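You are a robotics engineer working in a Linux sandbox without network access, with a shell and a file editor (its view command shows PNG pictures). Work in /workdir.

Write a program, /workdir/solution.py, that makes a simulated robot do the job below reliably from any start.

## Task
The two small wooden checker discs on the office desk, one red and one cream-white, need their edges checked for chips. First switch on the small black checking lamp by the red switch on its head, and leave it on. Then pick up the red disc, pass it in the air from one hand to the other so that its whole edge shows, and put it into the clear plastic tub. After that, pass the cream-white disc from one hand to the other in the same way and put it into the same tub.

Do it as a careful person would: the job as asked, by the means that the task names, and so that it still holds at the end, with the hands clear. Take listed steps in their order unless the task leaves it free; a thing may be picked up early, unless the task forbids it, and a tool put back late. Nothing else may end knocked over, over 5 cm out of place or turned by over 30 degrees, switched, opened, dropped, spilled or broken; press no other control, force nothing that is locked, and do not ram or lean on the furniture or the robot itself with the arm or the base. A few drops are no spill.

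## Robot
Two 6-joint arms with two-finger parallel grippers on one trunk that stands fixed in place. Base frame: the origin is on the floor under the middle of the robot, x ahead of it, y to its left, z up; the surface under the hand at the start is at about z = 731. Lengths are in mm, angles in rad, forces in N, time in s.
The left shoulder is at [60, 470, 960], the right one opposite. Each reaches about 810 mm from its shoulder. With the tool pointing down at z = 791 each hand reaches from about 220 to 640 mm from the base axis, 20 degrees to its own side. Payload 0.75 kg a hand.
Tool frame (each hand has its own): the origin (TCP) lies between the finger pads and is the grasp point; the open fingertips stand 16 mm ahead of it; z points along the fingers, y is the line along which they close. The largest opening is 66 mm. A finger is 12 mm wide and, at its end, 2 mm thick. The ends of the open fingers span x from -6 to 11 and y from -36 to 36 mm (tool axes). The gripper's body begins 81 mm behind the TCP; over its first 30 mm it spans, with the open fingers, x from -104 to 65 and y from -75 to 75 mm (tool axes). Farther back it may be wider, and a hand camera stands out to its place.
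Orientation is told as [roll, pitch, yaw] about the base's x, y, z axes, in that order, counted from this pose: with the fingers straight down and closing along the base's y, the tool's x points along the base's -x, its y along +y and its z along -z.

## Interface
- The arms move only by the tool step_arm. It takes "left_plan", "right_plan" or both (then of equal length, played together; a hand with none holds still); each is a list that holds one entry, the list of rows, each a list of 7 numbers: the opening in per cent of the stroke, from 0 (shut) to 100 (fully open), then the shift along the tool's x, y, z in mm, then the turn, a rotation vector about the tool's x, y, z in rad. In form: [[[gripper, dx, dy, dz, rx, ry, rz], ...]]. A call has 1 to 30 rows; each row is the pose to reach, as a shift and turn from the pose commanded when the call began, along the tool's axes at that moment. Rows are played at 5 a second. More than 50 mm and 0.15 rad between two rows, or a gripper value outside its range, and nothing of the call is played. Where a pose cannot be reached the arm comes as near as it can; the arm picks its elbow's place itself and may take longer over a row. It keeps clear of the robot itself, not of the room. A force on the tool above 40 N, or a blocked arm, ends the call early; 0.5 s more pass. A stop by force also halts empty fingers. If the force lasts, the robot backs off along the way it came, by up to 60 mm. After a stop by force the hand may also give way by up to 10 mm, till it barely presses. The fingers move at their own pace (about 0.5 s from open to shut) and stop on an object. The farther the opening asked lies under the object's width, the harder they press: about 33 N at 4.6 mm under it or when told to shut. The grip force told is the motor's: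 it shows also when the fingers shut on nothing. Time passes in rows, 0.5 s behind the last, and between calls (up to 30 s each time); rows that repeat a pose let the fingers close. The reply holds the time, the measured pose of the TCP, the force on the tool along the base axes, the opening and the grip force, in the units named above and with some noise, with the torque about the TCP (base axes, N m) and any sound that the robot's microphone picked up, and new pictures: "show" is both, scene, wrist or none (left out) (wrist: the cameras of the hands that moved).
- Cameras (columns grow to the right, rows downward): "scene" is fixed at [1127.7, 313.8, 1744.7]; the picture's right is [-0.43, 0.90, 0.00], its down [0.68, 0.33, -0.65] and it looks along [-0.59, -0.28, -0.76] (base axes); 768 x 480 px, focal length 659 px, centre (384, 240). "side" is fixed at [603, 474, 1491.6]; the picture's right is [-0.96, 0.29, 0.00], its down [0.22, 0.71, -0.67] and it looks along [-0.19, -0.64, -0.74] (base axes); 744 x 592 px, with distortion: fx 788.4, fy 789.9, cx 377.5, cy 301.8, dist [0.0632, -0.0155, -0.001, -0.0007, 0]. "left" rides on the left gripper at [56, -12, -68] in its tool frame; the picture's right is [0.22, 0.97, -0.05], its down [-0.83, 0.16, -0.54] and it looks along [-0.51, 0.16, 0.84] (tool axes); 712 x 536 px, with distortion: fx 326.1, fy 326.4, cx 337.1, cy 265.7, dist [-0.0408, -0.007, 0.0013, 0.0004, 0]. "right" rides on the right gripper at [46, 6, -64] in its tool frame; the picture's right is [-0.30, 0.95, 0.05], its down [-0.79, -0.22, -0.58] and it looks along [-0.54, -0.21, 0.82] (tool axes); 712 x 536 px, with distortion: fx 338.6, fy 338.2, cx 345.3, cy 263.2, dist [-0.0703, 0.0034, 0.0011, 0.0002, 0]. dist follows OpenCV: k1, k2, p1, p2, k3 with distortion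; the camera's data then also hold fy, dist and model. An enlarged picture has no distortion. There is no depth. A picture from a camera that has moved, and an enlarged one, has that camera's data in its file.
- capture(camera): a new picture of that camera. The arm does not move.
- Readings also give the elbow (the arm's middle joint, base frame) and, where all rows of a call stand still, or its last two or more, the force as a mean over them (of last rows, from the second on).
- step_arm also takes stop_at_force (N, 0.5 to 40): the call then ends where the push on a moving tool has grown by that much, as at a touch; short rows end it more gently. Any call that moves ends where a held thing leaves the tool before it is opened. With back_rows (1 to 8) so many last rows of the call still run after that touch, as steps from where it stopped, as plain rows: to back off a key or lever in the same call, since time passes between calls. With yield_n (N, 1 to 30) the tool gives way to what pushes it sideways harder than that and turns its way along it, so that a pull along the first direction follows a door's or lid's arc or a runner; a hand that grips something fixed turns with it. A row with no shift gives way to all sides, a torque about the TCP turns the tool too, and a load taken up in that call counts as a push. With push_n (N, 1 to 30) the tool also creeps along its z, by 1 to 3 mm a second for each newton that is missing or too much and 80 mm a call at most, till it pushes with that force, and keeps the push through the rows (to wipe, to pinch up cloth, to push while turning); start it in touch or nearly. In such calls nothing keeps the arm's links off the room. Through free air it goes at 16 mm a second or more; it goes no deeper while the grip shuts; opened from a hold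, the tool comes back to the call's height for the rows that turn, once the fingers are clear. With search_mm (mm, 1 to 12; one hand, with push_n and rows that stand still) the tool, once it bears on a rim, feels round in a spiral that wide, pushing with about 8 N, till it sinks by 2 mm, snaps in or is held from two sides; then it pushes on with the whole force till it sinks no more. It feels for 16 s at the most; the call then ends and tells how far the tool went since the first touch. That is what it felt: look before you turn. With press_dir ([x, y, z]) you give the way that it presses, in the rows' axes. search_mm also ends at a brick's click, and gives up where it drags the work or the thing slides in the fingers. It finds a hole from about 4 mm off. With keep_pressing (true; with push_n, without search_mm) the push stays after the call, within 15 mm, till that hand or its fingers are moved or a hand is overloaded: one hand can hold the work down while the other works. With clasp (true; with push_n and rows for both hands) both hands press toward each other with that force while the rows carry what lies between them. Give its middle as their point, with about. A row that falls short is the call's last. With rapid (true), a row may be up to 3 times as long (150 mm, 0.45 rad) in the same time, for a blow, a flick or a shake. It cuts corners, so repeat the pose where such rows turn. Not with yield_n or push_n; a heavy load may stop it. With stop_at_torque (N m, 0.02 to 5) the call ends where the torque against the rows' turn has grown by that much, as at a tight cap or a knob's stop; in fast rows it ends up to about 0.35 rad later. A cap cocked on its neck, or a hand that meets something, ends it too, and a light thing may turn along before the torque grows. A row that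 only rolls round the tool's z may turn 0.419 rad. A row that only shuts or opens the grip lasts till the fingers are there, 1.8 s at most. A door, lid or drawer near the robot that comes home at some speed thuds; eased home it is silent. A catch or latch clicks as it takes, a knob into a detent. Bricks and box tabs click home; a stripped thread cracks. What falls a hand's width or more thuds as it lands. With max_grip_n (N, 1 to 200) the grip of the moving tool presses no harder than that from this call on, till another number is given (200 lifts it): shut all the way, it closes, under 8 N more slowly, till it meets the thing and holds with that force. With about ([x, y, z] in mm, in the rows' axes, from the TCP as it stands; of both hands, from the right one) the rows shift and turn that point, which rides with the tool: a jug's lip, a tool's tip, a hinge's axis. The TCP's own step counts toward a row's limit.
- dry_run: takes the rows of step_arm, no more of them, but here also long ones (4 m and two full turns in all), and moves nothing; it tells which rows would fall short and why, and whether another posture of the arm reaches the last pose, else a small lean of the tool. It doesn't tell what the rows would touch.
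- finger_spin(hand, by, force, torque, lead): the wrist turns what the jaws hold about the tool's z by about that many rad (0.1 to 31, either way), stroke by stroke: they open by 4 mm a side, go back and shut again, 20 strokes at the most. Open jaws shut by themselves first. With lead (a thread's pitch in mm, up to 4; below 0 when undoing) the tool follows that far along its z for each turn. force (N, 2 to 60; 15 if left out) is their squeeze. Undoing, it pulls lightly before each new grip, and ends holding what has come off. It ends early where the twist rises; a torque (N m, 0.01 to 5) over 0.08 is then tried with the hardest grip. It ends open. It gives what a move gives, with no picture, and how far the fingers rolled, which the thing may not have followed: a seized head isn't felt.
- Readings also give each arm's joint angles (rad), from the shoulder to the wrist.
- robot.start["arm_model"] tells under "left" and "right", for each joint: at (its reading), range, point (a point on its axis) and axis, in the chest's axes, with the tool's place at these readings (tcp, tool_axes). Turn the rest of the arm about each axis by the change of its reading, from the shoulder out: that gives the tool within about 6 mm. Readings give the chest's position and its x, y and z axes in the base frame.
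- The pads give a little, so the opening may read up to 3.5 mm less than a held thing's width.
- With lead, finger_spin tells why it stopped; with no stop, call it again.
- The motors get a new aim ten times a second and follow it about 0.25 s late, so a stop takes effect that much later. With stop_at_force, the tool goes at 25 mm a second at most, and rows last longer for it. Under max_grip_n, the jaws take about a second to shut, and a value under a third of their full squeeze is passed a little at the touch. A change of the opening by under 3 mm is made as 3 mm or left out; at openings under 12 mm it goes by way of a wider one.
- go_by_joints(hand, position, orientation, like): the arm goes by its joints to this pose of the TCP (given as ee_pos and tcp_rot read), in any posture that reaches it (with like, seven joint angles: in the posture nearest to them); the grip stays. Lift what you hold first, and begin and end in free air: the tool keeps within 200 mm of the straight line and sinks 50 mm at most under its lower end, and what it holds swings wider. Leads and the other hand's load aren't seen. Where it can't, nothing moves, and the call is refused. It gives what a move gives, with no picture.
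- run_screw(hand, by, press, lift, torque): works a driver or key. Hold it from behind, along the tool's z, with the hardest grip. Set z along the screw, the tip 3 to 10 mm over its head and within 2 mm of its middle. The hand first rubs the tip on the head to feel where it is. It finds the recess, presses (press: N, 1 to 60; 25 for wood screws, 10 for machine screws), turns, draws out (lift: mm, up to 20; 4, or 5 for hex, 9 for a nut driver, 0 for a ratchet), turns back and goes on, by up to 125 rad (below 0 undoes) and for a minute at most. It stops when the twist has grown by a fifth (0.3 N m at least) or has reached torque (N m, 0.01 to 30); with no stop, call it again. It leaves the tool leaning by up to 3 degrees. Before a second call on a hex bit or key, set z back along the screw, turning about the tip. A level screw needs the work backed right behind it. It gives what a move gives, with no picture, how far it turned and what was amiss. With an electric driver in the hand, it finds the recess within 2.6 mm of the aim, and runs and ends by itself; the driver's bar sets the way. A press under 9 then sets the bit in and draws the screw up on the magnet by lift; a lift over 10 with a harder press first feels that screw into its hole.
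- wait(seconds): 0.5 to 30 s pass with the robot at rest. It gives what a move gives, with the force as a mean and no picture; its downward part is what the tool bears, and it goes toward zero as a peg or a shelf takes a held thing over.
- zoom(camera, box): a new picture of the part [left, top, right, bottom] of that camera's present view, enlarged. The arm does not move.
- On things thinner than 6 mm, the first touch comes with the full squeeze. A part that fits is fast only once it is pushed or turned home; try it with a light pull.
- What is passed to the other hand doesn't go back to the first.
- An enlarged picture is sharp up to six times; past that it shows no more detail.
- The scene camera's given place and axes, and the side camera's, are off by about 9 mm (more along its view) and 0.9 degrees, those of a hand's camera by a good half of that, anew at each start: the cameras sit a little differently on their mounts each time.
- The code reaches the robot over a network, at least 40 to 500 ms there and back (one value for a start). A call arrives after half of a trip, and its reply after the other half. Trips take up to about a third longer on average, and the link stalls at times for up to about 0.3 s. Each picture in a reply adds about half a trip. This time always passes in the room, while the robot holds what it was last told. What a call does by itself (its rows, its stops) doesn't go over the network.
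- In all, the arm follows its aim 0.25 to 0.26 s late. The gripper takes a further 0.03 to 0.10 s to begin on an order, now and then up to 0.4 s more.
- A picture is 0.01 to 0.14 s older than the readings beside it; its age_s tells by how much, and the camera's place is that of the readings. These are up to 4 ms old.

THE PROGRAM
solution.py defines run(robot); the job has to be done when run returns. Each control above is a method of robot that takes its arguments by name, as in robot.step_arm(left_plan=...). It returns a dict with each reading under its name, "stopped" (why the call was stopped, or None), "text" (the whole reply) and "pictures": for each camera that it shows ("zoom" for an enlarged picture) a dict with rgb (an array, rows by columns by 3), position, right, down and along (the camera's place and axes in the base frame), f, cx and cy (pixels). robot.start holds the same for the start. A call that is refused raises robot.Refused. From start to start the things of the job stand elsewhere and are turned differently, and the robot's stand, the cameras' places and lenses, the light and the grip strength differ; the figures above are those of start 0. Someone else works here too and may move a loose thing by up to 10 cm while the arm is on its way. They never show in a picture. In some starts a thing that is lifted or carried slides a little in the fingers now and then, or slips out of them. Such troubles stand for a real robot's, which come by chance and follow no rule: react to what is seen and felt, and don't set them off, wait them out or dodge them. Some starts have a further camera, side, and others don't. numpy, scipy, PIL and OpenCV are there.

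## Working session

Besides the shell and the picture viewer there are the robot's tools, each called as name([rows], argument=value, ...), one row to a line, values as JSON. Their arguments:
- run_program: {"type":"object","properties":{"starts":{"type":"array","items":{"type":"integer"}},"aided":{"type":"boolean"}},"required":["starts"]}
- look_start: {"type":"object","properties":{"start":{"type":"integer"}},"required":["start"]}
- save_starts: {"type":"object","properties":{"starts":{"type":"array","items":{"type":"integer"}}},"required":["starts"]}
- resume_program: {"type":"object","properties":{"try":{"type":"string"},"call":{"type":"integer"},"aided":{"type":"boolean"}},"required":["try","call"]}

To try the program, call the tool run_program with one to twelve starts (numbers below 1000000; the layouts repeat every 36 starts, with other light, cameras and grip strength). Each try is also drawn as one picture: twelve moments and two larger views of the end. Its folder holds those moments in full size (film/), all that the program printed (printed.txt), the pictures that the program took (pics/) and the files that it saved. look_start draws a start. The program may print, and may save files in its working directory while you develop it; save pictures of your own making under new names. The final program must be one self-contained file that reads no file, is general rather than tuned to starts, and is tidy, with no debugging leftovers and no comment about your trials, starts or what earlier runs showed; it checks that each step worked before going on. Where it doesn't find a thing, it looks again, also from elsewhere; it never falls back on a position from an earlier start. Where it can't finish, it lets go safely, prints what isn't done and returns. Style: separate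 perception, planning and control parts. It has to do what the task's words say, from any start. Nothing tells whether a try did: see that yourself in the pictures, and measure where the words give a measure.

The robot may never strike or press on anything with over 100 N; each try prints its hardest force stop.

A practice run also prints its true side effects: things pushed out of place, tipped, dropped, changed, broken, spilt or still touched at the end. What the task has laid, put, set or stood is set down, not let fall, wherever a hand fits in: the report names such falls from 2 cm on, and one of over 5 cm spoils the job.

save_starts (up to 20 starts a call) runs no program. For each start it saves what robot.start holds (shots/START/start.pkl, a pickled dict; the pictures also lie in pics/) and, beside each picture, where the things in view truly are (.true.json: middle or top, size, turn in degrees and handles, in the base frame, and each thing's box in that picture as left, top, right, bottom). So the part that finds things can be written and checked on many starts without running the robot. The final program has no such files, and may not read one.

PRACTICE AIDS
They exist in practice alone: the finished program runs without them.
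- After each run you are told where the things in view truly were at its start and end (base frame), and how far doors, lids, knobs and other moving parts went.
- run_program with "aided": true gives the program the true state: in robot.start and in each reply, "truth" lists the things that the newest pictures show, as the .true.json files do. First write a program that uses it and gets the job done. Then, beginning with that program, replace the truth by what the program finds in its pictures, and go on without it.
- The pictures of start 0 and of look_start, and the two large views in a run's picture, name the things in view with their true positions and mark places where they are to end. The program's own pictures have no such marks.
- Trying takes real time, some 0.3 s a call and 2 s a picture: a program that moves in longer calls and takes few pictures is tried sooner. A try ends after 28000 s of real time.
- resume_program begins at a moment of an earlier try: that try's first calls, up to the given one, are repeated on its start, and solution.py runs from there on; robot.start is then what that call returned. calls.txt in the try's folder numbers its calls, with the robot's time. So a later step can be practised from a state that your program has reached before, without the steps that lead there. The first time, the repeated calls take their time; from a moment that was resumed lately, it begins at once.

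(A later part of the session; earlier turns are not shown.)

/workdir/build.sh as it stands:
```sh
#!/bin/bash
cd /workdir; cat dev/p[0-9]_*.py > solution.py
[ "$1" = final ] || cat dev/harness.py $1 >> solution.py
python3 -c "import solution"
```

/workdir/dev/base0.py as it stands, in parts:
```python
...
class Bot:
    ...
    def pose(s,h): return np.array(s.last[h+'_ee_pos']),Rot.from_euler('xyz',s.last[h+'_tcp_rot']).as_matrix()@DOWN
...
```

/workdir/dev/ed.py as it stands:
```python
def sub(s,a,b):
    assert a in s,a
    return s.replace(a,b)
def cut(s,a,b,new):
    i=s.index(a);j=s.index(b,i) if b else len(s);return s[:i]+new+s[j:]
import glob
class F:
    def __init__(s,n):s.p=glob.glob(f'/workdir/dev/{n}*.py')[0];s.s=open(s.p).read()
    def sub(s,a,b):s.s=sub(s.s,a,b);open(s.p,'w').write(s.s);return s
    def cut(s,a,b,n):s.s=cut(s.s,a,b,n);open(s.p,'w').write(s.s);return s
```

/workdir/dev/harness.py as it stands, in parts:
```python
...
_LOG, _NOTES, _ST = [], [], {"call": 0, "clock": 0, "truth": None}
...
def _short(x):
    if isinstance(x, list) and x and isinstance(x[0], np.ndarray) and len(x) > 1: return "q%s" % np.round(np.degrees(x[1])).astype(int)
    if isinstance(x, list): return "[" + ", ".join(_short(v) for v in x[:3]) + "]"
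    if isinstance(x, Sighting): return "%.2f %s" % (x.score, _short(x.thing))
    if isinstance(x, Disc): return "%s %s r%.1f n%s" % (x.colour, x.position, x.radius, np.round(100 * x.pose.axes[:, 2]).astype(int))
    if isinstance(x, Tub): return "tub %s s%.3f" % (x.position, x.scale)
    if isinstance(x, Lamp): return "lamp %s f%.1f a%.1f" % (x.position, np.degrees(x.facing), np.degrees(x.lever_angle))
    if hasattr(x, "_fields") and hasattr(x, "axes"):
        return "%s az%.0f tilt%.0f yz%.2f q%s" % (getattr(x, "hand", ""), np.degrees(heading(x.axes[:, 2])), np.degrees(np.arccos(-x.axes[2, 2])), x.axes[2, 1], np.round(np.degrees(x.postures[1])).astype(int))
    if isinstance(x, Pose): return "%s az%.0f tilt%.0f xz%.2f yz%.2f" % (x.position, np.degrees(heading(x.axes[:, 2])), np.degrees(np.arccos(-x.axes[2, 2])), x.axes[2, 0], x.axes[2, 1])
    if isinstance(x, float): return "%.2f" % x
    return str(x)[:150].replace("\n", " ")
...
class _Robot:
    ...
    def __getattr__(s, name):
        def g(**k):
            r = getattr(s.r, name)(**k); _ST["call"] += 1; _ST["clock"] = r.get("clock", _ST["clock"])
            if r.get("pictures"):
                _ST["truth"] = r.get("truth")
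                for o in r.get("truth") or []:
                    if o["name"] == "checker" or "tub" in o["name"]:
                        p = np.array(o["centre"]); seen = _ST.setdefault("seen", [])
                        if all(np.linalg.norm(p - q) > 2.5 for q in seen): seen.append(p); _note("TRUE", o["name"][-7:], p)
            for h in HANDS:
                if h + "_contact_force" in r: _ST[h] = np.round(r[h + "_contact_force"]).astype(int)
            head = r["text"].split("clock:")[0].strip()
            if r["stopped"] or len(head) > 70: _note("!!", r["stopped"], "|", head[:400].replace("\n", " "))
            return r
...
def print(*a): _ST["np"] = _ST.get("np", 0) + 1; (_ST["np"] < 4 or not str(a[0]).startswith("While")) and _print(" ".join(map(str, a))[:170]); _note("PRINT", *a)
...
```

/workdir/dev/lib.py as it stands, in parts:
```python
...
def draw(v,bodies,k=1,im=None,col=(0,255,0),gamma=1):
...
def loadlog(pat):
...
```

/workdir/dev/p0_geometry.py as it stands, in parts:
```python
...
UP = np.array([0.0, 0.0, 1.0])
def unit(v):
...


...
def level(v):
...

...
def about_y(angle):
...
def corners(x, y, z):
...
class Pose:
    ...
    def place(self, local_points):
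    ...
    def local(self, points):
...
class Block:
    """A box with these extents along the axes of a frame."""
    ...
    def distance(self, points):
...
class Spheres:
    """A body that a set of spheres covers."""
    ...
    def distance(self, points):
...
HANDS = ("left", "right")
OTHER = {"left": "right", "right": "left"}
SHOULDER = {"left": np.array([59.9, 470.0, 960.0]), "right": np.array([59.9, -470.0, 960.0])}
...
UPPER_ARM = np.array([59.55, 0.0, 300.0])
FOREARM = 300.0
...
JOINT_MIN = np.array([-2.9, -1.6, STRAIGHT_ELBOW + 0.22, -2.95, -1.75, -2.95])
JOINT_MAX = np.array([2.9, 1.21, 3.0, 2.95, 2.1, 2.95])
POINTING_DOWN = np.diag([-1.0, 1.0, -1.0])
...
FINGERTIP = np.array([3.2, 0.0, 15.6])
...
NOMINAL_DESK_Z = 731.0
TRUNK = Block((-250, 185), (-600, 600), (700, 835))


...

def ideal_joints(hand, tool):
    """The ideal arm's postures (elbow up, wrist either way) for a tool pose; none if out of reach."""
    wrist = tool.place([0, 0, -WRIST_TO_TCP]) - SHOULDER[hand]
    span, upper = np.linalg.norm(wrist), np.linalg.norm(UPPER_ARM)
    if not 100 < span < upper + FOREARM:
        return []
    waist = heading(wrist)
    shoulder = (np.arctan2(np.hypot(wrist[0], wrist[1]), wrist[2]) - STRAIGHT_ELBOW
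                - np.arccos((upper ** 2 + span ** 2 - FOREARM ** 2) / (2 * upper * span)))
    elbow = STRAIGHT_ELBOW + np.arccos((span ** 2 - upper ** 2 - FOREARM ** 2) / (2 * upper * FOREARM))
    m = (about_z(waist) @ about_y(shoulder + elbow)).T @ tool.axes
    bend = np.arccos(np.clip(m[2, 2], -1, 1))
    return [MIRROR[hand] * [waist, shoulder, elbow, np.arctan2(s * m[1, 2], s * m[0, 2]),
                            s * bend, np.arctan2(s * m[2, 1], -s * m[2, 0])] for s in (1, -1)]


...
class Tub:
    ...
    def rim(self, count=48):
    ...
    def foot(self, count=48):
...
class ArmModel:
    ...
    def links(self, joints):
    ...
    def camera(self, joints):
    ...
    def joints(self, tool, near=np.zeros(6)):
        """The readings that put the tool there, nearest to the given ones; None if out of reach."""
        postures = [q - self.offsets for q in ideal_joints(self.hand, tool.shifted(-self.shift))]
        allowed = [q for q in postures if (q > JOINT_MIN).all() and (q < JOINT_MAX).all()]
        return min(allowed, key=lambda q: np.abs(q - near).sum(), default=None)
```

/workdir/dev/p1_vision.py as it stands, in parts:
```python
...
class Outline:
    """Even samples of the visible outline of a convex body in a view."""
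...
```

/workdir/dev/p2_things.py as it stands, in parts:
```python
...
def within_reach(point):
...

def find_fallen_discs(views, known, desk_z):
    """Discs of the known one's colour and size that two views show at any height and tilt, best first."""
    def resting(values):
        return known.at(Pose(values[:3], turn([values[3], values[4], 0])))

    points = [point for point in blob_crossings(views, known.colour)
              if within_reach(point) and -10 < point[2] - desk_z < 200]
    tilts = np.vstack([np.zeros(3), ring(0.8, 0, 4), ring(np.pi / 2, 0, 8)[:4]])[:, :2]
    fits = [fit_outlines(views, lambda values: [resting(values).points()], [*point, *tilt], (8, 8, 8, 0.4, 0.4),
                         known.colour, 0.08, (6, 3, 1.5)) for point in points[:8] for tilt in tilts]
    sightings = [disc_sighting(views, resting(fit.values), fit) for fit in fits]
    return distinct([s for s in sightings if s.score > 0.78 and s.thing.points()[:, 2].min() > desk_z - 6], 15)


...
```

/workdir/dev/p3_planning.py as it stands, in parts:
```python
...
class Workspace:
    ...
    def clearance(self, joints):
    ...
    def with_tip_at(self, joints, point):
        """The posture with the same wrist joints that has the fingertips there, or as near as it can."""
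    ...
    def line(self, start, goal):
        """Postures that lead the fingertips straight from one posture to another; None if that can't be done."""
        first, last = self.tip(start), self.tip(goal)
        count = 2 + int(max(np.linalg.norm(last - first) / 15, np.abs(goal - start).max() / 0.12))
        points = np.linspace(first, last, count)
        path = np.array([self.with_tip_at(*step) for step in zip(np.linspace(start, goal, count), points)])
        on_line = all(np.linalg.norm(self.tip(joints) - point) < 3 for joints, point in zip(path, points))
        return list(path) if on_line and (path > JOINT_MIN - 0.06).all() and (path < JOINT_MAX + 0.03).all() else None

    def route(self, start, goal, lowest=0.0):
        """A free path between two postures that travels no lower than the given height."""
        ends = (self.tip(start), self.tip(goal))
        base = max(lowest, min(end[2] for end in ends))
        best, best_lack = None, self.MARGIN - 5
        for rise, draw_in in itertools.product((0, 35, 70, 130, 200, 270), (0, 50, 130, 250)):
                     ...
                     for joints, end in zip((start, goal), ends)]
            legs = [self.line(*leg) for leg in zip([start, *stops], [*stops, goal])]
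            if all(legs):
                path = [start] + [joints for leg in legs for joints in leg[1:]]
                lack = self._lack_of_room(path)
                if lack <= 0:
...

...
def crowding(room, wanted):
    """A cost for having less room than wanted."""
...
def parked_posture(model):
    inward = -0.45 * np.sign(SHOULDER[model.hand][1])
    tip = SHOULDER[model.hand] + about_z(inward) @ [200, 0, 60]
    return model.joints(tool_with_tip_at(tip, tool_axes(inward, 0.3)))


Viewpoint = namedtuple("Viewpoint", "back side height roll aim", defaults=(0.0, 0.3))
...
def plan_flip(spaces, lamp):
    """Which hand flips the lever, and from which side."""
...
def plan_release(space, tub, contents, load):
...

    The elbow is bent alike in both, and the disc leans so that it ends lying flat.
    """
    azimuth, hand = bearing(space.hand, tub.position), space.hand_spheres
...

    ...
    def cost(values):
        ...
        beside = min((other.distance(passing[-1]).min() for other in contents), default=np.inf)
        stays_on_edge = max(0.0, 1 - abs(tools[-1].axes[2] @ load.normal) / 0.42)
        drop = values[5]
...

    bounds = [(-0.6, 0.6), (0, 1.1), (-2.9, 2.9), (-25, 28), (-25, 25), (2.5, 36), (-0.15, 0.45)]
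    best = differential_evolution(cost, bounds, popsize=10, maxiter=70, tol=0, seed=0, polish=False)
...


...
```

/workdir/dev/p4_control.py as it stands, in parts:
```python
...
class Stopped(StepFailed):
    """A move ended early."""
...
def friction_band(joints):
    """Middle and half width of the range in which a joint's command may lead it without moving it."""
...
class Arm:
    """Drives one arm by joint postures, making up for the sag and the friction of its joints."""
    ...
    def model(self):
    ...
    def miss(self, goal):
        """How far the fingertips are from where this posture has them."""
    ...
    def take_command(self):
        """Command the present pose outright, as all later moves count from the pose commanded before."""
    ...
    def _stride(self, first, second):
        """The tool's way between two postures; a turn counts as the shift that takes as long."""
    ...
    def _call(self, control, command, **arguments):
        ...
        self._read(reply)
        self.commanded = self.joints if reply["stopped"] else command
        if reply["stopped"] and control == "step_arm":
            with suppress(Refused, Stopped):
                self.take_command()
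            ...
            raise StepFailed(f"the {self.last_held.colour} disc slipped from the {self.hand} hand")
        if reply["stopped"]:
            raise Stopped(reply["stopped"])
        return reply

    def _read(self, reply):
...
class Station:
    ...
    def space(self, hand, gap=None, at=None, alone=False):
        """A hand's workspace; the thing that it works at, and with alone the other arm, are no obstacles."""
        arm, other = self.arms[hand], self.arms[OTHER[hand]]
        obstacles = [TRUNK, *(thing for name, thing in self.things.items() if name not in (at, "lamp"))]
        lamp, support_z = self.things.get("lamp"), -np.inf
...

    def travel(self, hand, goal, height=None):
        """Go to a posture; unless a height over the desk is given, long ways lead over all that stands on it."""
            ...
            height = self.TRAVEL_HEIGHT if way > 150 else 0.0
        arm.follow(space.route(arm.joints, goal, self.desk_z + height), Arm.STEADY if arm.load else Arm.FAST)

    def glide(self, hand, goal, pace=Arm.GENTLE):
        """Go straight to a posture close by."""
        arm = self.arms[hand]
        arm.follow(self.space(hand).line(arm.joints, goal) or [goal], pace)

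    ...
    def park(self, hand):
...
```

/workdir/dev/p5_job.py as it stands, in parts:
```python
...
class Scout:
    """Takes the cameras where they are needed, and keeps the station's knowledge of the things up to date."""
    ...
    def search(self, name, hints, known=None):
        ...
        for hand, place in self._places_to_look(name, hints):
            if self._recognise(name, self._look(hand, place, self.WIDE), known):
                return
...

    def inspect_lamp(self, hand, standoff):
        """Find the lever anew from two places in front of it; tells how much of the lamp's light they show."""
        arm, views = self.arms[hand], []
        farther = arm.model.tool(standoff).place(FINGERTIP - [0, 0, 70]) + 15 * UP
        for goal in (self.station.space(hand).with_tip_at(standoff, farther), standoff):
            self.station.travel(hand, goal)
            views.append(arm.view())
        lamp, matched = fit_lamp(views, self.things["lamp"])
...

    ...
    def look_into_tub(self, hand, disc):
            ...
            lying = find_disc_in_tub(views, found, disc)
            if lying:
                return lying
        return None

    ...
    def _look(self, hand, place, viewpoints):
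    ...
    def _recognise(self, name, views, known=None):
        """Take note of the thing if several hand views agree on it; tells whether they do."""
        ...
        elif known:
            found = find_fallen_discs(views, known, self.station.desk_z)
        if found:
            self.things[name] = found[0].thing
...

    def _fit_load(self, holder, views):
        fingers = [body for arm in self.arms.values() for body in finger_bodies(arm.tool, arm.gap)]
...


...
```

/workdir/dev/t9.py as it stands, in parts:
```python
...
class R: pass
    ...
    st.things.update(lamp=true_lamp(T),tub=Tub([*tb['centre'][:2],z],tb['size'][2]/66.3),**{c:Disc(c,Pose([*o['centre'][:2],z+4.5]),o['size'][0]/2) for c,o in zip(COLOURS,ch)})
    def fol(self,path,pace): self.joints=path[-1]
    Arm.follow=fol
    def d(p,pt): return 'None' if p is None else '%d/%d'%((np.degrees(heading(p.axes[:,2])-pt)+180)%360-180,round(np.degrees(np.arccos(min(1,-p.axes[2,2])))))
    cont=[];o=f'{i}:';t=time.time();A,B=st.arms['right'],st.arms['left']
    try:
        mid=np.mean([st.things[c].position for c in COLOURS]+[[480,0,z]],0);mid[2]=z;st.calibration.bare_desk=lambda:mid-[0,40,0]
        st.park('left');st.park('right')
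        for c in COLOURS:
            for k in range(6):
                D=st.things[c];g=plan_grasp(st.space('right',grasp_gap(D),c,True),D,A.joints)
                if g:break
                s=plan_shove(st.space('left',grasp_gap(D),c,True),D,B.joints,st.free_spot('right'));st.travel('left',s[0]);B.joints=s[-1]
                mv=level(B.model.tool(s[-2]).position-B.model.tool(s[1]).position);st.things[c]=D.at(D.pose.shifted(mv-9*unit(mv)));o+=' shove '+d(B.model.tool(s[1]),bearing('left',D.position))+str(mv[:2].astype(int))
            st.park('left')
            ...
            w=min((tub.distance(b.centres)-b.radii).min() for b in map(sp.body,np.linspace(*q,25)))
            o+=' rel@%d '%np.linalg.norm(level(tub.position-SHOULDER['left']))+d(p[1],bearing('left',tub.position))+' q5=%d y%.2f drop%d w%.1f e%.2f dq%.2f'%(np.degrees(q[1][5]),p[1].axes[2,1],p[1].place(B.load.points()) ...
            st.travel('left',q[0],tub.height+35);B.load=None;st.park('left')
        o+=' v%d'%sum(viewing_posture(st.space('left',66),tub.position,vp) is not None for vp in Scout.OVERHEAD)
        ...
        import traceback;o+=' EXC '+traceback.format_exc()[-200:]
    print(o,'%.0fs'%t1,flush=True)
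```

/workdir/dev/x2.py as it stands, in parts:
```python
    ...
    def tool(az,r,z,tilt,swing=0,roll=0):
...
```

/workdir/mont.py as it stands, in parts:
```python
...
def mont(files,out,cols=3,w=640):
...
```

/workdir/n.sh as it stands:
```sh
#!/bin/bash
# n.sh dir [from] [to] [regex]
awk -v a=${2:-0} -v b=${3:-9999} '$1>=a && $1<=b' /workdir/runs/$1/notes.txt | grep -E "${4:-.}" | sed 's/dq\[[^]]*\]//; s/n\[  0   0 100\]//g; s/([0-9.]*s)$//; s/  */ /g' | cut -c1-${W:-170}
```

```bash
cd /workdir && cat > /tmp/e.py <<'E'
exec(open('dev/ed.py').read())
F('p0').sub('''TRUNK = Block((-250, 185), (-600, 600), (700, 835))
''','''TRUNK = (Block((-250, 185), (-600, 600), (700, 835)),
         Spheres(corners([60], (-470, 470), (850, 890, 960)), np.tile([100, 90, 65], 2)))
''').sub('2.9, 1.21, 3.0,','2.9, 1.21, 2.9,').sub('''def ideal_joints(hand, tool):''','''def allowed(joints, slack=0.0):
    """Whether the joints are in their ranges and the wrist is well away from the waist's axis."""
    wrist_reach = (about_y(joints[1]) @ UPPER_ARM)[0] + FOREARM * np.sin(joints[1] + joints[2])
    return (joints > JOINT_MIN - slack).all() and (joints < JOINT_MAX + slack).all() and wrist_reach > 150 - 600 * slack


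def ideal_joints(hand, tool):''').sub('''        allowed = [q for q in postures if (q > JOINT_MIN).all() and (q < JOINT_MAX).all()]
        return min(allowed, key''','''        return min(filter(allowed, postures), key''')
f=F('p3')
f.sub('''on_line and (path > JOINT_MIN - 0.06).all() and (path < JOINT_MAX + 0.03).all() else None''','''on_line and all(allowed(joints, 0.05) for joints in path[1:]) else None''')
f.sub('''            legs = [self.line(*leg) for leg in zip([start, *stops], [*stops, goal])]
            if all(legs):
                path = [start] + [joints for leg in legs for joints in leg[1:]]
''','''            if all(allowed(stop, 0.05) or (stop == start).all() for stop in stops):
                legs = [self.line(*leg) or self.swing(*leg) for leg in zip([start, *stops], [*stops, goal])]
                path = [start] + [joints for leg in legs for joints in leg[1:]]
''').sub('''    def route(self''','''    @staticmethod
    def swing(start, goal):
        """Postures that turn each joint evenly from one posture to another."""
        return list(np.linspace(start, goal, 2 + int(np.abs(goal - start).max() / 0.05)))

    def route(self''').sub('@ [200, 0, 60]','@ [245, 0, 70]')
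f=F('p4')
f.sub('[TRUNK, *(','[*TRUNK, *(')
f.sub('''        self.commanded = self.joints if reply["stopped"] else command
        if reply["stopped"] and control == "step_arm":
''','''        stopped = reply["stopped"] or (self._astray(command) and f"the {self.hand} arm did not get where it was sent")
        self.commanded = self.joints if stopped else command
        if stopped and control == "step_arm":
''').sub('''        if reply["stopped"]:
            raise Stopped(reply["stopped"])
        return reply
''','''        if stopped:
            raise Stopped(stopped)
        return reply

    def _astray(self, command):
        """Whether the arm is much farther from its command than sag and friction explain."""
        middle, half_width = friction_band(self.joints)
        lead = np.clip(command - self.joints, middle - half_width, middle + half_width)
        return self._stride(self.joints + lead, command) > 55
''')
f.sub('''Arm.STEADY if arm.load else Arm.FAST)
''','''Arm.STEADY if arm.load else Arm.FAST)
        if arm.miss(goal) > 4:
            with suppress(Refused):
                arm.take_command()
            self.glide(hand, goal)
''')
F('p5').cut('''        arm, views = self.arms[hand], []
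        farther''','''            self.station.travel(hand, goal)
''','''        arm, space, views = self.arms[hand], self.station.space(hand), []
        tips = arm.model.tool(standoff).place(FINGERTIP + [(0, 0, -70), (0, 45, -20), (0, -45, -20)]) + 15 * UP
        farther = max((space.with_tip_at(standoff, tip) for tip in tips),
                      key=lambda joints: (allowed(joints), min(space.clearance(joints), 20)))
        for goal in (farther, standoff):
''')
F('harness').sub('''or len(head) > 70:''','''or (head not in _ST.setdefault("heads", set()) and not _ST["heads"].add(head) and len(head) > 25):''').sub('''    if isinstance(x, list) and x and''','''    if hasattr(x, "giving"): return "%s %s" % (np.degrees(x.giving).astype(int), np.degrees(x.taking).astype(int))
    if isinstance(x, list) and x and''')
F('t9').sub('''    def fol(self,path,pace): self.joints=path[-1]
''','''    W=[]
    def fol(self,path,pace):
        self.joints=path[-1];sp=st.space(self.hand);W.append((min(np.linalg.norm(level(self.model.links(j)[1]-SHOULDER[self.hand])) for j in path),max(j[2] for j in path),min(sp.clearance(j) for j in path[len(path)//4:1+len(path)*3//4])))
''').sub('''        st.park('left');st.park('right')
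''','''        st.park('left');st.park('right')
        sc=Scout(st);Arm.view=lambda s:None
        o+=' %d%d%d'%(len(sc._look('right',mid,Scout.SURVEY)),len(sc._look('left',mid,Scout.SURVEY)),len(sc._look('left',st.things['tub'].position,Scout.WIDE)))
        L=st.things['lamp'];f=plan_flip([st.space(h,0.,'lamp',True) for h in HANDS],L);o+=' flip '+f.hand[0]+d(f,L.facing+np.pi)
        fit_lamp=lambda v,l:(l,1);glow=lambda v:0
        st.park(OTHER[f.hand]);sc.inspect_lamp(f.hand,f.postures[0]);st.park(f.hand)
''').sub('''B.load=None;st.park('left')''','''B.load=None;sc._look('left',tub.position,Scout.STEEP);st.park('left')''').sub("'%.0fs'%t1","'r%d e%.2f c%d'%(min(w[0] for w in W),max(w[1] for w in W),min(w[2] for w in W))").sub(' e%.2f dq%.2f','').sub(",w,q[1][2],np.abs(q[1]-q[0]).max())",",w)").sub("' q5=%d y","' y").sub("(np.degrees(q[1][5]),","(")
E
python3 /tmp/e.py; ./build.sh; export OMP_NUM_THREADS=1; (python3 dev/t9.py 2 8 14 3 > /tmp/o1 &  python3 dev/t9.py 18 19 21 25 > /tmp/o2; wait); cat /tmp/o1 /tmp/o2
```

```text
2: 552 flip l0/88 | r 0/30 rel@392 32/25 y0.42 drop7 w6.0 | w 0/45 rel@392 -33/25 y-0.42 drop7 w6.0 v2 r136 e2.81 c12
8: 552 flip l15/88 | r 0/30 rel@323 0/25 y-0.42 drop7 w5.9 shove 29/30[ 11 -99] shove 29/30[ -3 -99] shove 18/30[-29 -76] | w 0/30 rel@323 -34/19 y-0.31 drop8 w6.0 v2 r120 e2.78 c12
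14: 552 flip l30/88 shove -12/15[-57 -45] | r 0/30 rel@414 1/25 y-0.42 drop7 w6.0 shove 52/15[ 30 -95] shove 58/15[ 28 -89] | w 0/30 rel@414 -33/23 y-0.35 drop9 w5.7 v2 r167 e2.67 c13
3: 552 flip r15/88 | r 0/10 rel@639 -1/26 y-0.43 drop7 w6.0 | w 0/30 rel@639 0/25 y0.42 drop13 w5.4 v2 r141 e2.64 c11
18: 552 flip l0/88 | r 0/30 rel@364 -1/25 y0.42 drop7 w5.9 shove -3/15[-63 -76] | w 0/30 rel@364 0/25 y0.42 drop13 w4.9 v2 r127 e2.76 c13
19: 552 flip l0/88 | r 0/30 rel@401 0/25 y-0.42 drop7 w6.0 | w 0/35 rel@401 32/19 y0.31 drop8 w5.8 v2 r129 e2.77 c12
21: 552 flip l45/88 | r 0/30 rel@264 -34/23 y-0.39 drop7 w5.8 shove -24/0[-89 -44] shove 16/0[  4 -99] shove 42/15[  4 -92] | w 0/30 rel@264 33/19 y0.31 drop8 w5.7 v2 r178 e2.65 c13
25: 552 flip l15/88 | r 0/30 rel@384 0/25 y0.42 drop7 w5.9 shove 42/15[ 33 -94] shove 26/15[ -9 -99] | w 0/45 rel@384 34/21 y0.33 drop8 w6.0 v2 r122 e2.79 c13
```

run_program(starts=[8,21,14,25], aided=true)

```text
start 8: the program ran to its end; ended at 387 s after 145 calls; force stops 0; side effects: none; picture: runs/016_start8/film.png
truly, at the start (base frame, mm): bill lamp switch middle [497.0, 371.0, 874.0], turned to -25.0 degrees (shut -25.0, open 25.0); checker middle [375.0, -14.0, 733.0], turned -144.0 degrees; clear deli tub middle [377.0, 535.0, 762.0], turned -21.0 degrees; checker middle [481.0, 293.0, 733.0], turned -21.0 degrees; desk phone nine key middle [518.0, 650.0, 772.0], slid to -0.0 (shut 0.0, open 2.0); desk phone zero key middle [502.0, 673.0, 766.0], slid to -0.0 (shut 0.0, open 2.0)
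truly, at the end (base frame, mm): bill lamp switch middle [497.0, 371.0, 886.0], turned to 25.0 degrees (shut -25.0, open 25.0); checker middle [401.0, 551.0, 747.0], turned 89.0 degrees; clear deli tub middle [377.0, 535.0, 762.0], turned -21.0 degrees; checker middle [377.0, 505.0, 747.0], turned 179.0 degrees
truly, parts that move: bill lamp switch turns from -25 (shut) to 25 (open) degrees: -25 at the start, -25 to 25 on the way, 25 at the end; desk phone nine key slides from 0 (shut) to 2 (open) mm: -0 at the start, -0 to -0 on the way, -0 at the end; desk phone zero key slides from 0 (shut) to 2 (open) mm: -0 at the start, -0 to -0 on the way, -0 at the end; top office desk drawer slides from 0 (shut) to 525 (open) mm: 0 at the start, 0 to 0 on the way, 0 at the end; top right spares cabinet drawer slides from 0 (shut) to 125 (open) mm: 0 at the start, 0 to 0 on the way, 0 at the end; second right spares cabinet drawer slides from 0 (shut) to 125 (open) mm: 0 at the start, 0 to 0 on the way, 0 at the end; top third spares cabinet drawer slides from 0 (shut) to 125 (open) mm: 0 at the start, 0 to 0 on the way, 0 at the end; second third spares cabinet drawer slides from 0 (shut) to 125 (open) mm: 0 at the start, 0 to 0 on the way, 0 at the end
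The lamp is on and both discs are in the tub.
calls 145 clock 386.9

start 21: the program ran to its end; ended at 316 s after 132 calls; force stops 0; side effects: none; picture: runs/016_start21/film.png
truly, at the start (base frame, mm): bill lamp switch middle [452.0, 381.0, 878.0], turned to -25.0 degrees (shut -25.0, open 25.0); checker middle [344.0, 36.0, 737.0], turned -159.0 degrees; clear deli tub middle [297.0, 588.0, 767.0], turned 95.0 degrees; checker middle [522.0, 280.0, 737.0], turned 70.0 degrees; desk phone nine key middle [453.0, 656.0, 776.0], slid to -0.0 (shut 0.0, open 2.0); desk phone zero key middle [434.0, 677.0, 770.0], slid to -0.0 (shut 0.0, open 2.0); desk phone middle [479.0, 710.0, 775.0], turned -93.0 degrees; handset middle [476.0, 773.0, 798.0], turned -93.0 degrees
truly, at the end (base frame, mm): bill lamp switch middle [452.0, 381.0, 890.0], turned to 25.0 degrees (shut -25.0, open 25.0); checker middle [318.0, 597.0, 741.0], turned -19.0 degrees; clear deli tub middle [297.0, 588.0, 767.0], turned 95.0 degrees; checker middle [298.0, 555.0, 752.0], turned -173.0 degrees; desk phone nine key middle [453.0, 656.0, 776.0], slid to -0.0 (shut 0.0, open 2.0); desk phone zero key middle [434.0, 677.0, 770.0], slid to -0.0 (shut 0.0, open 2.0)
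truly, parts that move: bill lamp switch turns from -25 (shut) to 25 (open) degrees: -25 at the start, -25 to 25 on the way, 25 at the end; desk phone nine key slides from 0 (shut) to 2 (open) mm: -0 at the start, -0 to -0 on the way, -0 at the end; desk phone zero key slides from 0 (shut) to 2 (open) mm: -0 at the start, -0 to -0 on the way, -0 at the end; top office desk drawer slides from 0 (shut) to 525 (open) mm: 0 at the start, 0 to 0 on the way, 0 at the end; top right spares cabinet drawer slides from 0 (shut) to 125 (open) mm: 0 at the start, 0 to 0 on the way, 0 at the end; second right spares cabinet drawer slides from 0 (shut) to 125 (open) mm: 0 at the start, 0 to 0 on the way, 0 at the end; top third spares cabinet drawer slides from 0 (shut) to 125 (open) mm: 0 at the start, 0 to 0 on the way, 0 at the end; second third spares cabinet drawer slides from 0 (shut) to 125 (open) mm: 0 at the start, 0 to 0 on the way, 0 at the end
The lamp is on and both discs are in the tub.
calls 132 clock 315.9

start 14: the program ran to its end; ended at 324 s after 137 calls; force stops 0; side effects: none; picture: runs/016_start14/film.png
truly, at the start (base frame, mm): bill lamp switch middle [489.0, 413.0, 873.0], turned to -25.0 degrees (shut -25.0, open 25.0); checker middle [512.0, 107.0, 732.0], turned 151.0 degrees; clear deli tub middle [339.0, 777.0, 761.0], turned 175.0 degrees; checker middle [407.0, 234.0, 732.0], turned 78.0 degrees; desk phone nine key middle [512.0, 697.0, 771.0], slid to -0.0 (shut 0.0, open 2.0); desk phone zero key middle [497.0, 721.0, 765.0], slid to -0.0 (shut 0.0, open 2.0)
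truly, at the end (base frame, mm): bill lamp switch middle [489.0, 413.0, 885.0], turned to 25.0 degrees (shut -25.0, open 25.0); checker middle [365.0, 766.0, 748.0], turned -83.0 degrees; clear deli tub middle [339.0, 777.0, 761.0], turned 175.0 degrees; checker middle [353.0, 801.0, 749.0], turned -30.0 degrees
truly, parts that move: bill lamp switch turns from -25 (shut) to 25 (open) degrees: -25 at the start, -25 to 25 on the way, 25 at the end; desk phone nine key slides from 0 (shut) to 2 (open) mm: -0 at the start, -0 to -0 on the way, -0 at the end; desk phone zero key slides from 0 (shut) to 2 (open) mm: -0 at the start, -0 to -0 on the way, -0 at the end; top office desk drawer slides from 0 (shut) to 525 (open) mm: 0 at the start, 0 to 0 on the way, 0 at the end; top right spares cabinet drawer slides from 0 (shut) to 125 (open) mm: 0 at the start, 0 to 0 on the way, 0 at the end; second right spares cabinet drawer slides from 0 (shut) to 125 (open) mm: 0 at the start, 0 to 0 on the way, 0 at the end; top second spares cabinet drawer slides from 0 (shut) to 125 (open) mm: 0 at the start, 0 to 0 on the way, 0 at the end; top left spares cabinet drawer slides from 0 (shut) to 125 (open) mm: 0 at the start, 0 to 0 on the way, 0 at the end
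The lamp is on and both discs are in the tub.
calls 137 clock 324.1

start 25: the program ran to its end; ended at 345 s after 140 calls; force stops 0; side effects: none; picture: runs/016_start25/film.png
truly, at the start (base frame, mm): bill lamp switch middle [505.0, 385.0, 870.0], turned to -25.0 degrees (shut -25.0, open 25.0); checker middle [392.0, 76.0, 729.0], turned 74.0 degrees; clear deli tub middle [372.0, 694.0, 757.0], turned -66.0 degrees; checker middle [410.0, 317.0, 729.0], turned -127.0 degrees
truly, at the end (base frame, mm): bill lamp switch middle [505.0, 385.0, 882.0], turned to 25.0 degrees (shut -25.0, open 25.0); checker middle [397.0, 712.0, 744.0], turned 131.0 degrees; clear deli tub middle [372.0, 693.0, 757.0], turned -66.0 degrees; checker middle [391.0, 693.0, 745.0], turned -74.0 degrees
truly, parts that move: bill lamp switch turns from -25 (shut) to 25 (open) degrees: -25 at the start, -25 to 25 on the way, 25 at the end; top office desk drawer slides from 0 (shut) to 525 (open) mm: 0 at the start, 0 to 0 on the way, 0 at the end; desk phone zero key slides from 0 (shut) to 2 (open) mm: -0 at the start, -0 to -0 on the way, -0 at the end; desk phone nine key slides from 0 (shut) to 2 (open) mm: -0 at the start, -0 to -0 on the way, -0 at the end; third left spares cabinet drawer slides from 0 (shut) to 125 (open) mm: 0 at the start, 0 to 0 on the way, 0 at the end; second left spares cabinet drawer slides from 0 (shut) to 125 (open) mm: 0 at the start, 0 to 0 on the way, 0 at the end; bottom left spares cabinet drawer slides from 0 (shut) to 125 (open) mm: 0 at the start, 0 to 0 on the way, 0 at the end; top left spares cabinet drawer slides from 0 (shut) to 125 (open) mm: 0 at the start, 0 to 0 on the way, 0 at the end
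The lamp is on and both discs are in the tub.
calls 140 clock 345.4
```

```bash
cd /workdir && W=110 ./n.sh 016_start8 70 9999 'TRUE|shove|!!|plan_grasp'; for s in 8 21 14 25; do W=110 ./n.sh 016_start$s 0 9999 '!!'; done; python3 - <<'E'
import glob,sys,cv2
sys.path.insert(0,'.')
from mont import mont
mont([cv2.imread(sorted(glob.glob(f'runs/016_start{s}/pics/*left.png'))[-1])[130:500,120:560] for s in (8,21,14,25)],'/tmp/a.png',4,330)
E
```

```text
 72 181.1 TRUE checker [400. 561. 825.]
 74 189.3 TRUE checker [ 224. 568. 1001.]
 76 194.9 TRUE checker [ 244. 461. 1004.]
 78 208.6 TRUE checker [410. 546. 828.]
 84 224.8 TRUE checker [403. 546. 747.]
 86 228.0 #67 plan_grasp None 
 86 228.0 > shove white left
 86 228.0 #68 plan_shove q[ 27 36 104 -20 29 49] 
 88 234.1 #70 plan_shove q[ 34 36 109 -60 30 107] 
 90 238.3 #72 plan_shove q[ 34 36 109 -60 30 106] 
 96 251.7 TRUE checker [515. 209. 733.]
 96 251.7 #74 plan_grasp None 
 96 251.7 > shove white left
 96 251.7 #75 plan_shove q[ 35 41 99 -49 19 68] 
 98 255.6 #77 plan_shove q[ 36 41 99 -48 19 68] 
102 266.6 TRUE checker [502. 120. 733.]
102 266.6 #79 plan_grasp None 
102 266.6 > shove white left
102 266.6 #80 plan_shove q[ 42 45 90 -28 18 38] 
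104 270.2 #82 plan_shove q[ 42 45 90 -28 18 38] 
109 281.9 TRUE checker [471. 52. 733.]
109 281.9 #84 plan_grasp q[50 61 56 4 34 -5] 
112 292.6 #86 plan_grasp q[51 60 56 4 33 -5] 
136 364.9 TRUE checker [407. 516. 825.]
142 380.1 TRUE checker [401. 551. 747.]
142 380.1 TRUE checker [377. 505. 747.]
```

View /tmp/a.png

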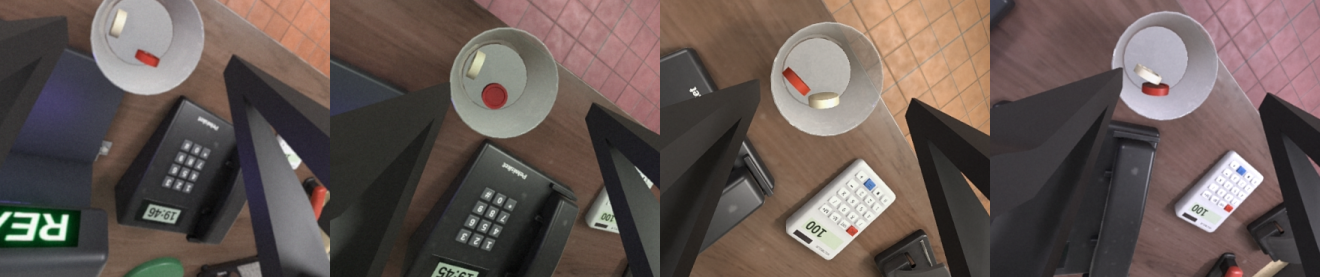

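```bash
cd /workdir && cat > dev/h7.py <<'E'
exec(open('dev/lib.py').read())
np.set_printoptions(precision=1)
ims=[]
for st in (8,21,14,25):
    L=loadlog(f'016_start{st}')
    for e in L:
        if e[0]=='fit_tub' and e[2][0][0].gap<30:
            v,tub=e[2][0][0],e[4].thing
            print(st,e[1],'%.2f'%e[4].score,tub.position-e[2][1].position,[len(Outline(v,b).mix) for b in (np.vstack([tub.rim(),tub.foot()]),tub.rim())],v.pose.local(tub.rim())[:,2].min().round())
            if st in(8,25):ims.append(draw(v,[tub.rim(),tub.foot()]))
        if e[0]=='find_disc_in_tub':
            t=time.time();r=find_fallen_discs(e[2][0],e[2][2],e[2][1].position[2]);print('   ',e[2][2].colour,e[4].position,[('%.2f'%s.score,s.thing.position,s.thing.normal) for s in r],'%.1fs'%(time.time()-t))
mont(ims[:4],'/tmp/a.png',4,356)
E
python3 dev/h7.py
```

```text
8 72 0.00 [ 0.2 -0.6  0. ] [4, 4] 34.0
8 76 0.89 [-0.2 -0.4  0. ] [41, 40] 276.0
8 78 1.00 [-0.3  1.   0. ] [23, 23] 58.0
    red [406.5 542.6 736.3] [('1.00', array([404.6, 542.8, 748.3]), array([0.9, 0.1, 0.4]))] 0.2s
8 136 1.00 [0.9 0.2 0. ] [29, 29] 73.0
    white [376.5 502.  736.3] [('0.96', array([377.6, 502.3, 750.6]), array([ 0., -1., -0.])), ('0.89', array([468.5, 686.2, 741.4]), array([ 0.9, -0.2,  0.3])), ('0.82', array([611. , 650.3, 794. ]), array([ 0.3, -0.2,  0.9])), ('0.80', array([510.1, 667.6, 768.7]), array([-0. ,  0.8,  0.6]))] 0.9s
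21 71 1.00 [0.  0.1 0. ] [32, 32] 72.0
    red [318.9 597.1 740.6] [('1.00', array([319.4, 597.5, 741.3]), array([-0.1, -0. ,  1. ]))] 0.4s
21 123 1.00 [ 0.2 -0.9  0. ] [36, 35] 79.0
    white [299.  557.5 740.6] [('0.81', array([544.5, 674.5, 798.6]), array([ 0.3, -0.1,  0.9]))] 0.9s
14 78 1.00 [ 0.3 -0.4  0. ] [29, 29] 77.0
    red [372.9 769.6 735.5] [('1.00', array([370.7, 767.8, 749.1]), array([-1. , -0.1, -0.1]))] 0.2s
14 128 1.00 [0.1 0.  0. ] [30, 30] 77.0
    white [360.2 799.2 735.5] [('1.00', array([358.2, 798.7, 748.3]), array([ 0.5,  0.9, -0. ]))] 0.6s
25 76 0.97 [0.3 0.9 0. ] [34, 34] 76.0
    red [395.9 711.3 733.5] [('1.00', array([397.5, 712.1, 743.8]), array([0.7, 0.5, 0.5]))] 0.1s
25 131 1.00 [0.7 0.3 0. ] [27, 27] 94.0
    white [392.7 693.  733.5] [('1.00', array([390.8, 692.8, 745.4]), array([ 1. ,  0.3, -0. ]))] 0.3s
```

View /tmp/a.png

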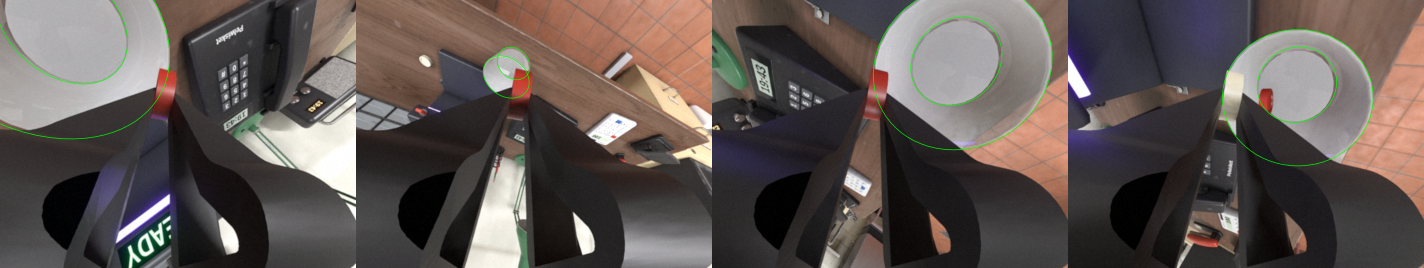

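```bash
cd /workdir && cat > /tmp/e.py <<'E'
exec(open('dev/ed.py').read())
f=F('p3')
f.sub('''    The elbow is bent alike in both, and the disc leans so that it ends lying flat.
''','''    The elbow is bent alike in both. From the first the camera sees the tub; in the second the disc leans,
    and the fingers leave along its faces, so that it tends to end lying flat.
''')
f.cut('''        stays_on_edge = max(''','''    bounds = ''','''        normal, way_out = tools[-1].axes @ load.normal, unit(tools[-2].position - tools[-1].position)
        stays_on_edge = max(0.0, 1 - abs(normal[2]) / 0.42, min(1.0, np.sign(normal[2]) * normal @ way_out / 0.35))
        off_view = np.arccos(unit(space.model.camera(postures[0]).local(tub.position + tub.height * UP))[2])
        drop = values[5]
        return (drop / 6 + (drop / 11) ** 2 + 2.6 * stays_on_edge + 10 * max(0.0, off_view - 0.6)
                + 2 * crowding(wall, 6) + crowding(beside, 4) + crowding(min(map(space.clearance, postures)), 15)
                + 0.3 * max(map(strain, postures)) + np.ptp(postures, axis=0).max())

''')
F('p2').sub('''s.score > 0.78 and s.thing.points()[:, 2].min() > desk_z - 6]''','''s.score > 0.9]''').sub('''              if within_reach(point) and -10 < point[2] - desk_z < 200]''','''              if np.linalg.norm(level(point - known.position)) < within and -10 < point[2] - desk_z < 200]''').sub('''def find_fallen_discs(views, known, desk_z):
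    """Discs of the known one's colour and size that two views show at any height and tilt, best first."""''','''def find_fallen_discs(views, known, desk_z, within):
    """Discs like the known one and this close to it that two views show, at any height and tilt; best first."""''')
f=F('p5')
f.sub('''            if lying:
                return lying
        return None''','''            if lying:
                return next((s.thing for s in find_fallen_discs(views, lying, self.station.desk_z, 20)), lying)
        return None''').sub('''            found = find_fallen_discs(views, known, self.station.desk_z)
''','''            found = [s for s in find_fallen_discs(views, known, self.station.desk_z, 300) if self._rests(s.thing)]
''').sub('''    def _fit_load(''','''    def _rests(self, disc):
        """Whether the desk or the lamp would bear a disc that lay like this."""
        points = disc.points()
        return -6 < points[:, 2].min() - self.station.desk_z < 13 or abs(self.things["lamp"].distance(points).min()) < 7

    def _fit_load(''').sub('''            if self._recognise(name, self._look(hand, place, self.WIDE), known):''','''            views = self._look(hand, place, self.CARRYING if self.arms[hand].load else self.WIDE)
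            if self._recognise(name, views, known):''').sub('''    STEEP = ''','''    CARRYING = (Viewpoint(70, 40, 260, aim=0.15), Viewpoint(70, -40, 260, aim=0.15))
    STEEP = ''')
E
python3 /tmp/e.py; ./build.sh; export OMP_NUM_THREADS=1; (python3 dev/t9.py 2 5 12 > /tmp/o1 &  python3 dev/t9.py 19 15 22 > /tmp/o2; wait); cat /tmp/o1 /tmp/o2
```

```text
2: 552 flip l0/88 | r 0/30 rel@392 2/25 y-0.42 drop7 w6.1 | w 0/45 rel@392 -33/20 y-0.34 drop7 w5.9 v2 r136 e2.81 c12
5: 552 flip r45/88 | r 0/10 rel@723 4/36 y0.05 drop27 w5.6 | w 0/30 rel@723 1/36 y0.03 drop27 w5.5 v2 r153 e2.60 c10
12: 552 flip l0/88 | r 0/30 rel@654 -3/27 y0.46 drop8 w5.9 | w 0/30 rel@654 5/29 y-0.49 drop13 w6.0 v2 r167 e2.53 c12
19: 552 flip l0/88 | r 0/30 rel@401 0/25 y-0.42 drop7 w6.0 | w 0/35 rel@401 -34/18 y-0.29 drop8 w6.0 v2 r129 e2.77 c12
15: 552 flip r45/88 | r 0/30 rel@702 -5/31 y-0.04 drop18 w5.6 | w 0/30 rel@702 -4/30 y-0.04 drop17 w5.5 v2 r169 e2.60 c13
22: 552 flip l0/88 | r 0/30 rel@560 34/25 y0.42 drop7 w5.9 | w 0/30 rel@560 -27/25 y0.42 drop7 w5.9 v2 r178 e2.49 c12
```

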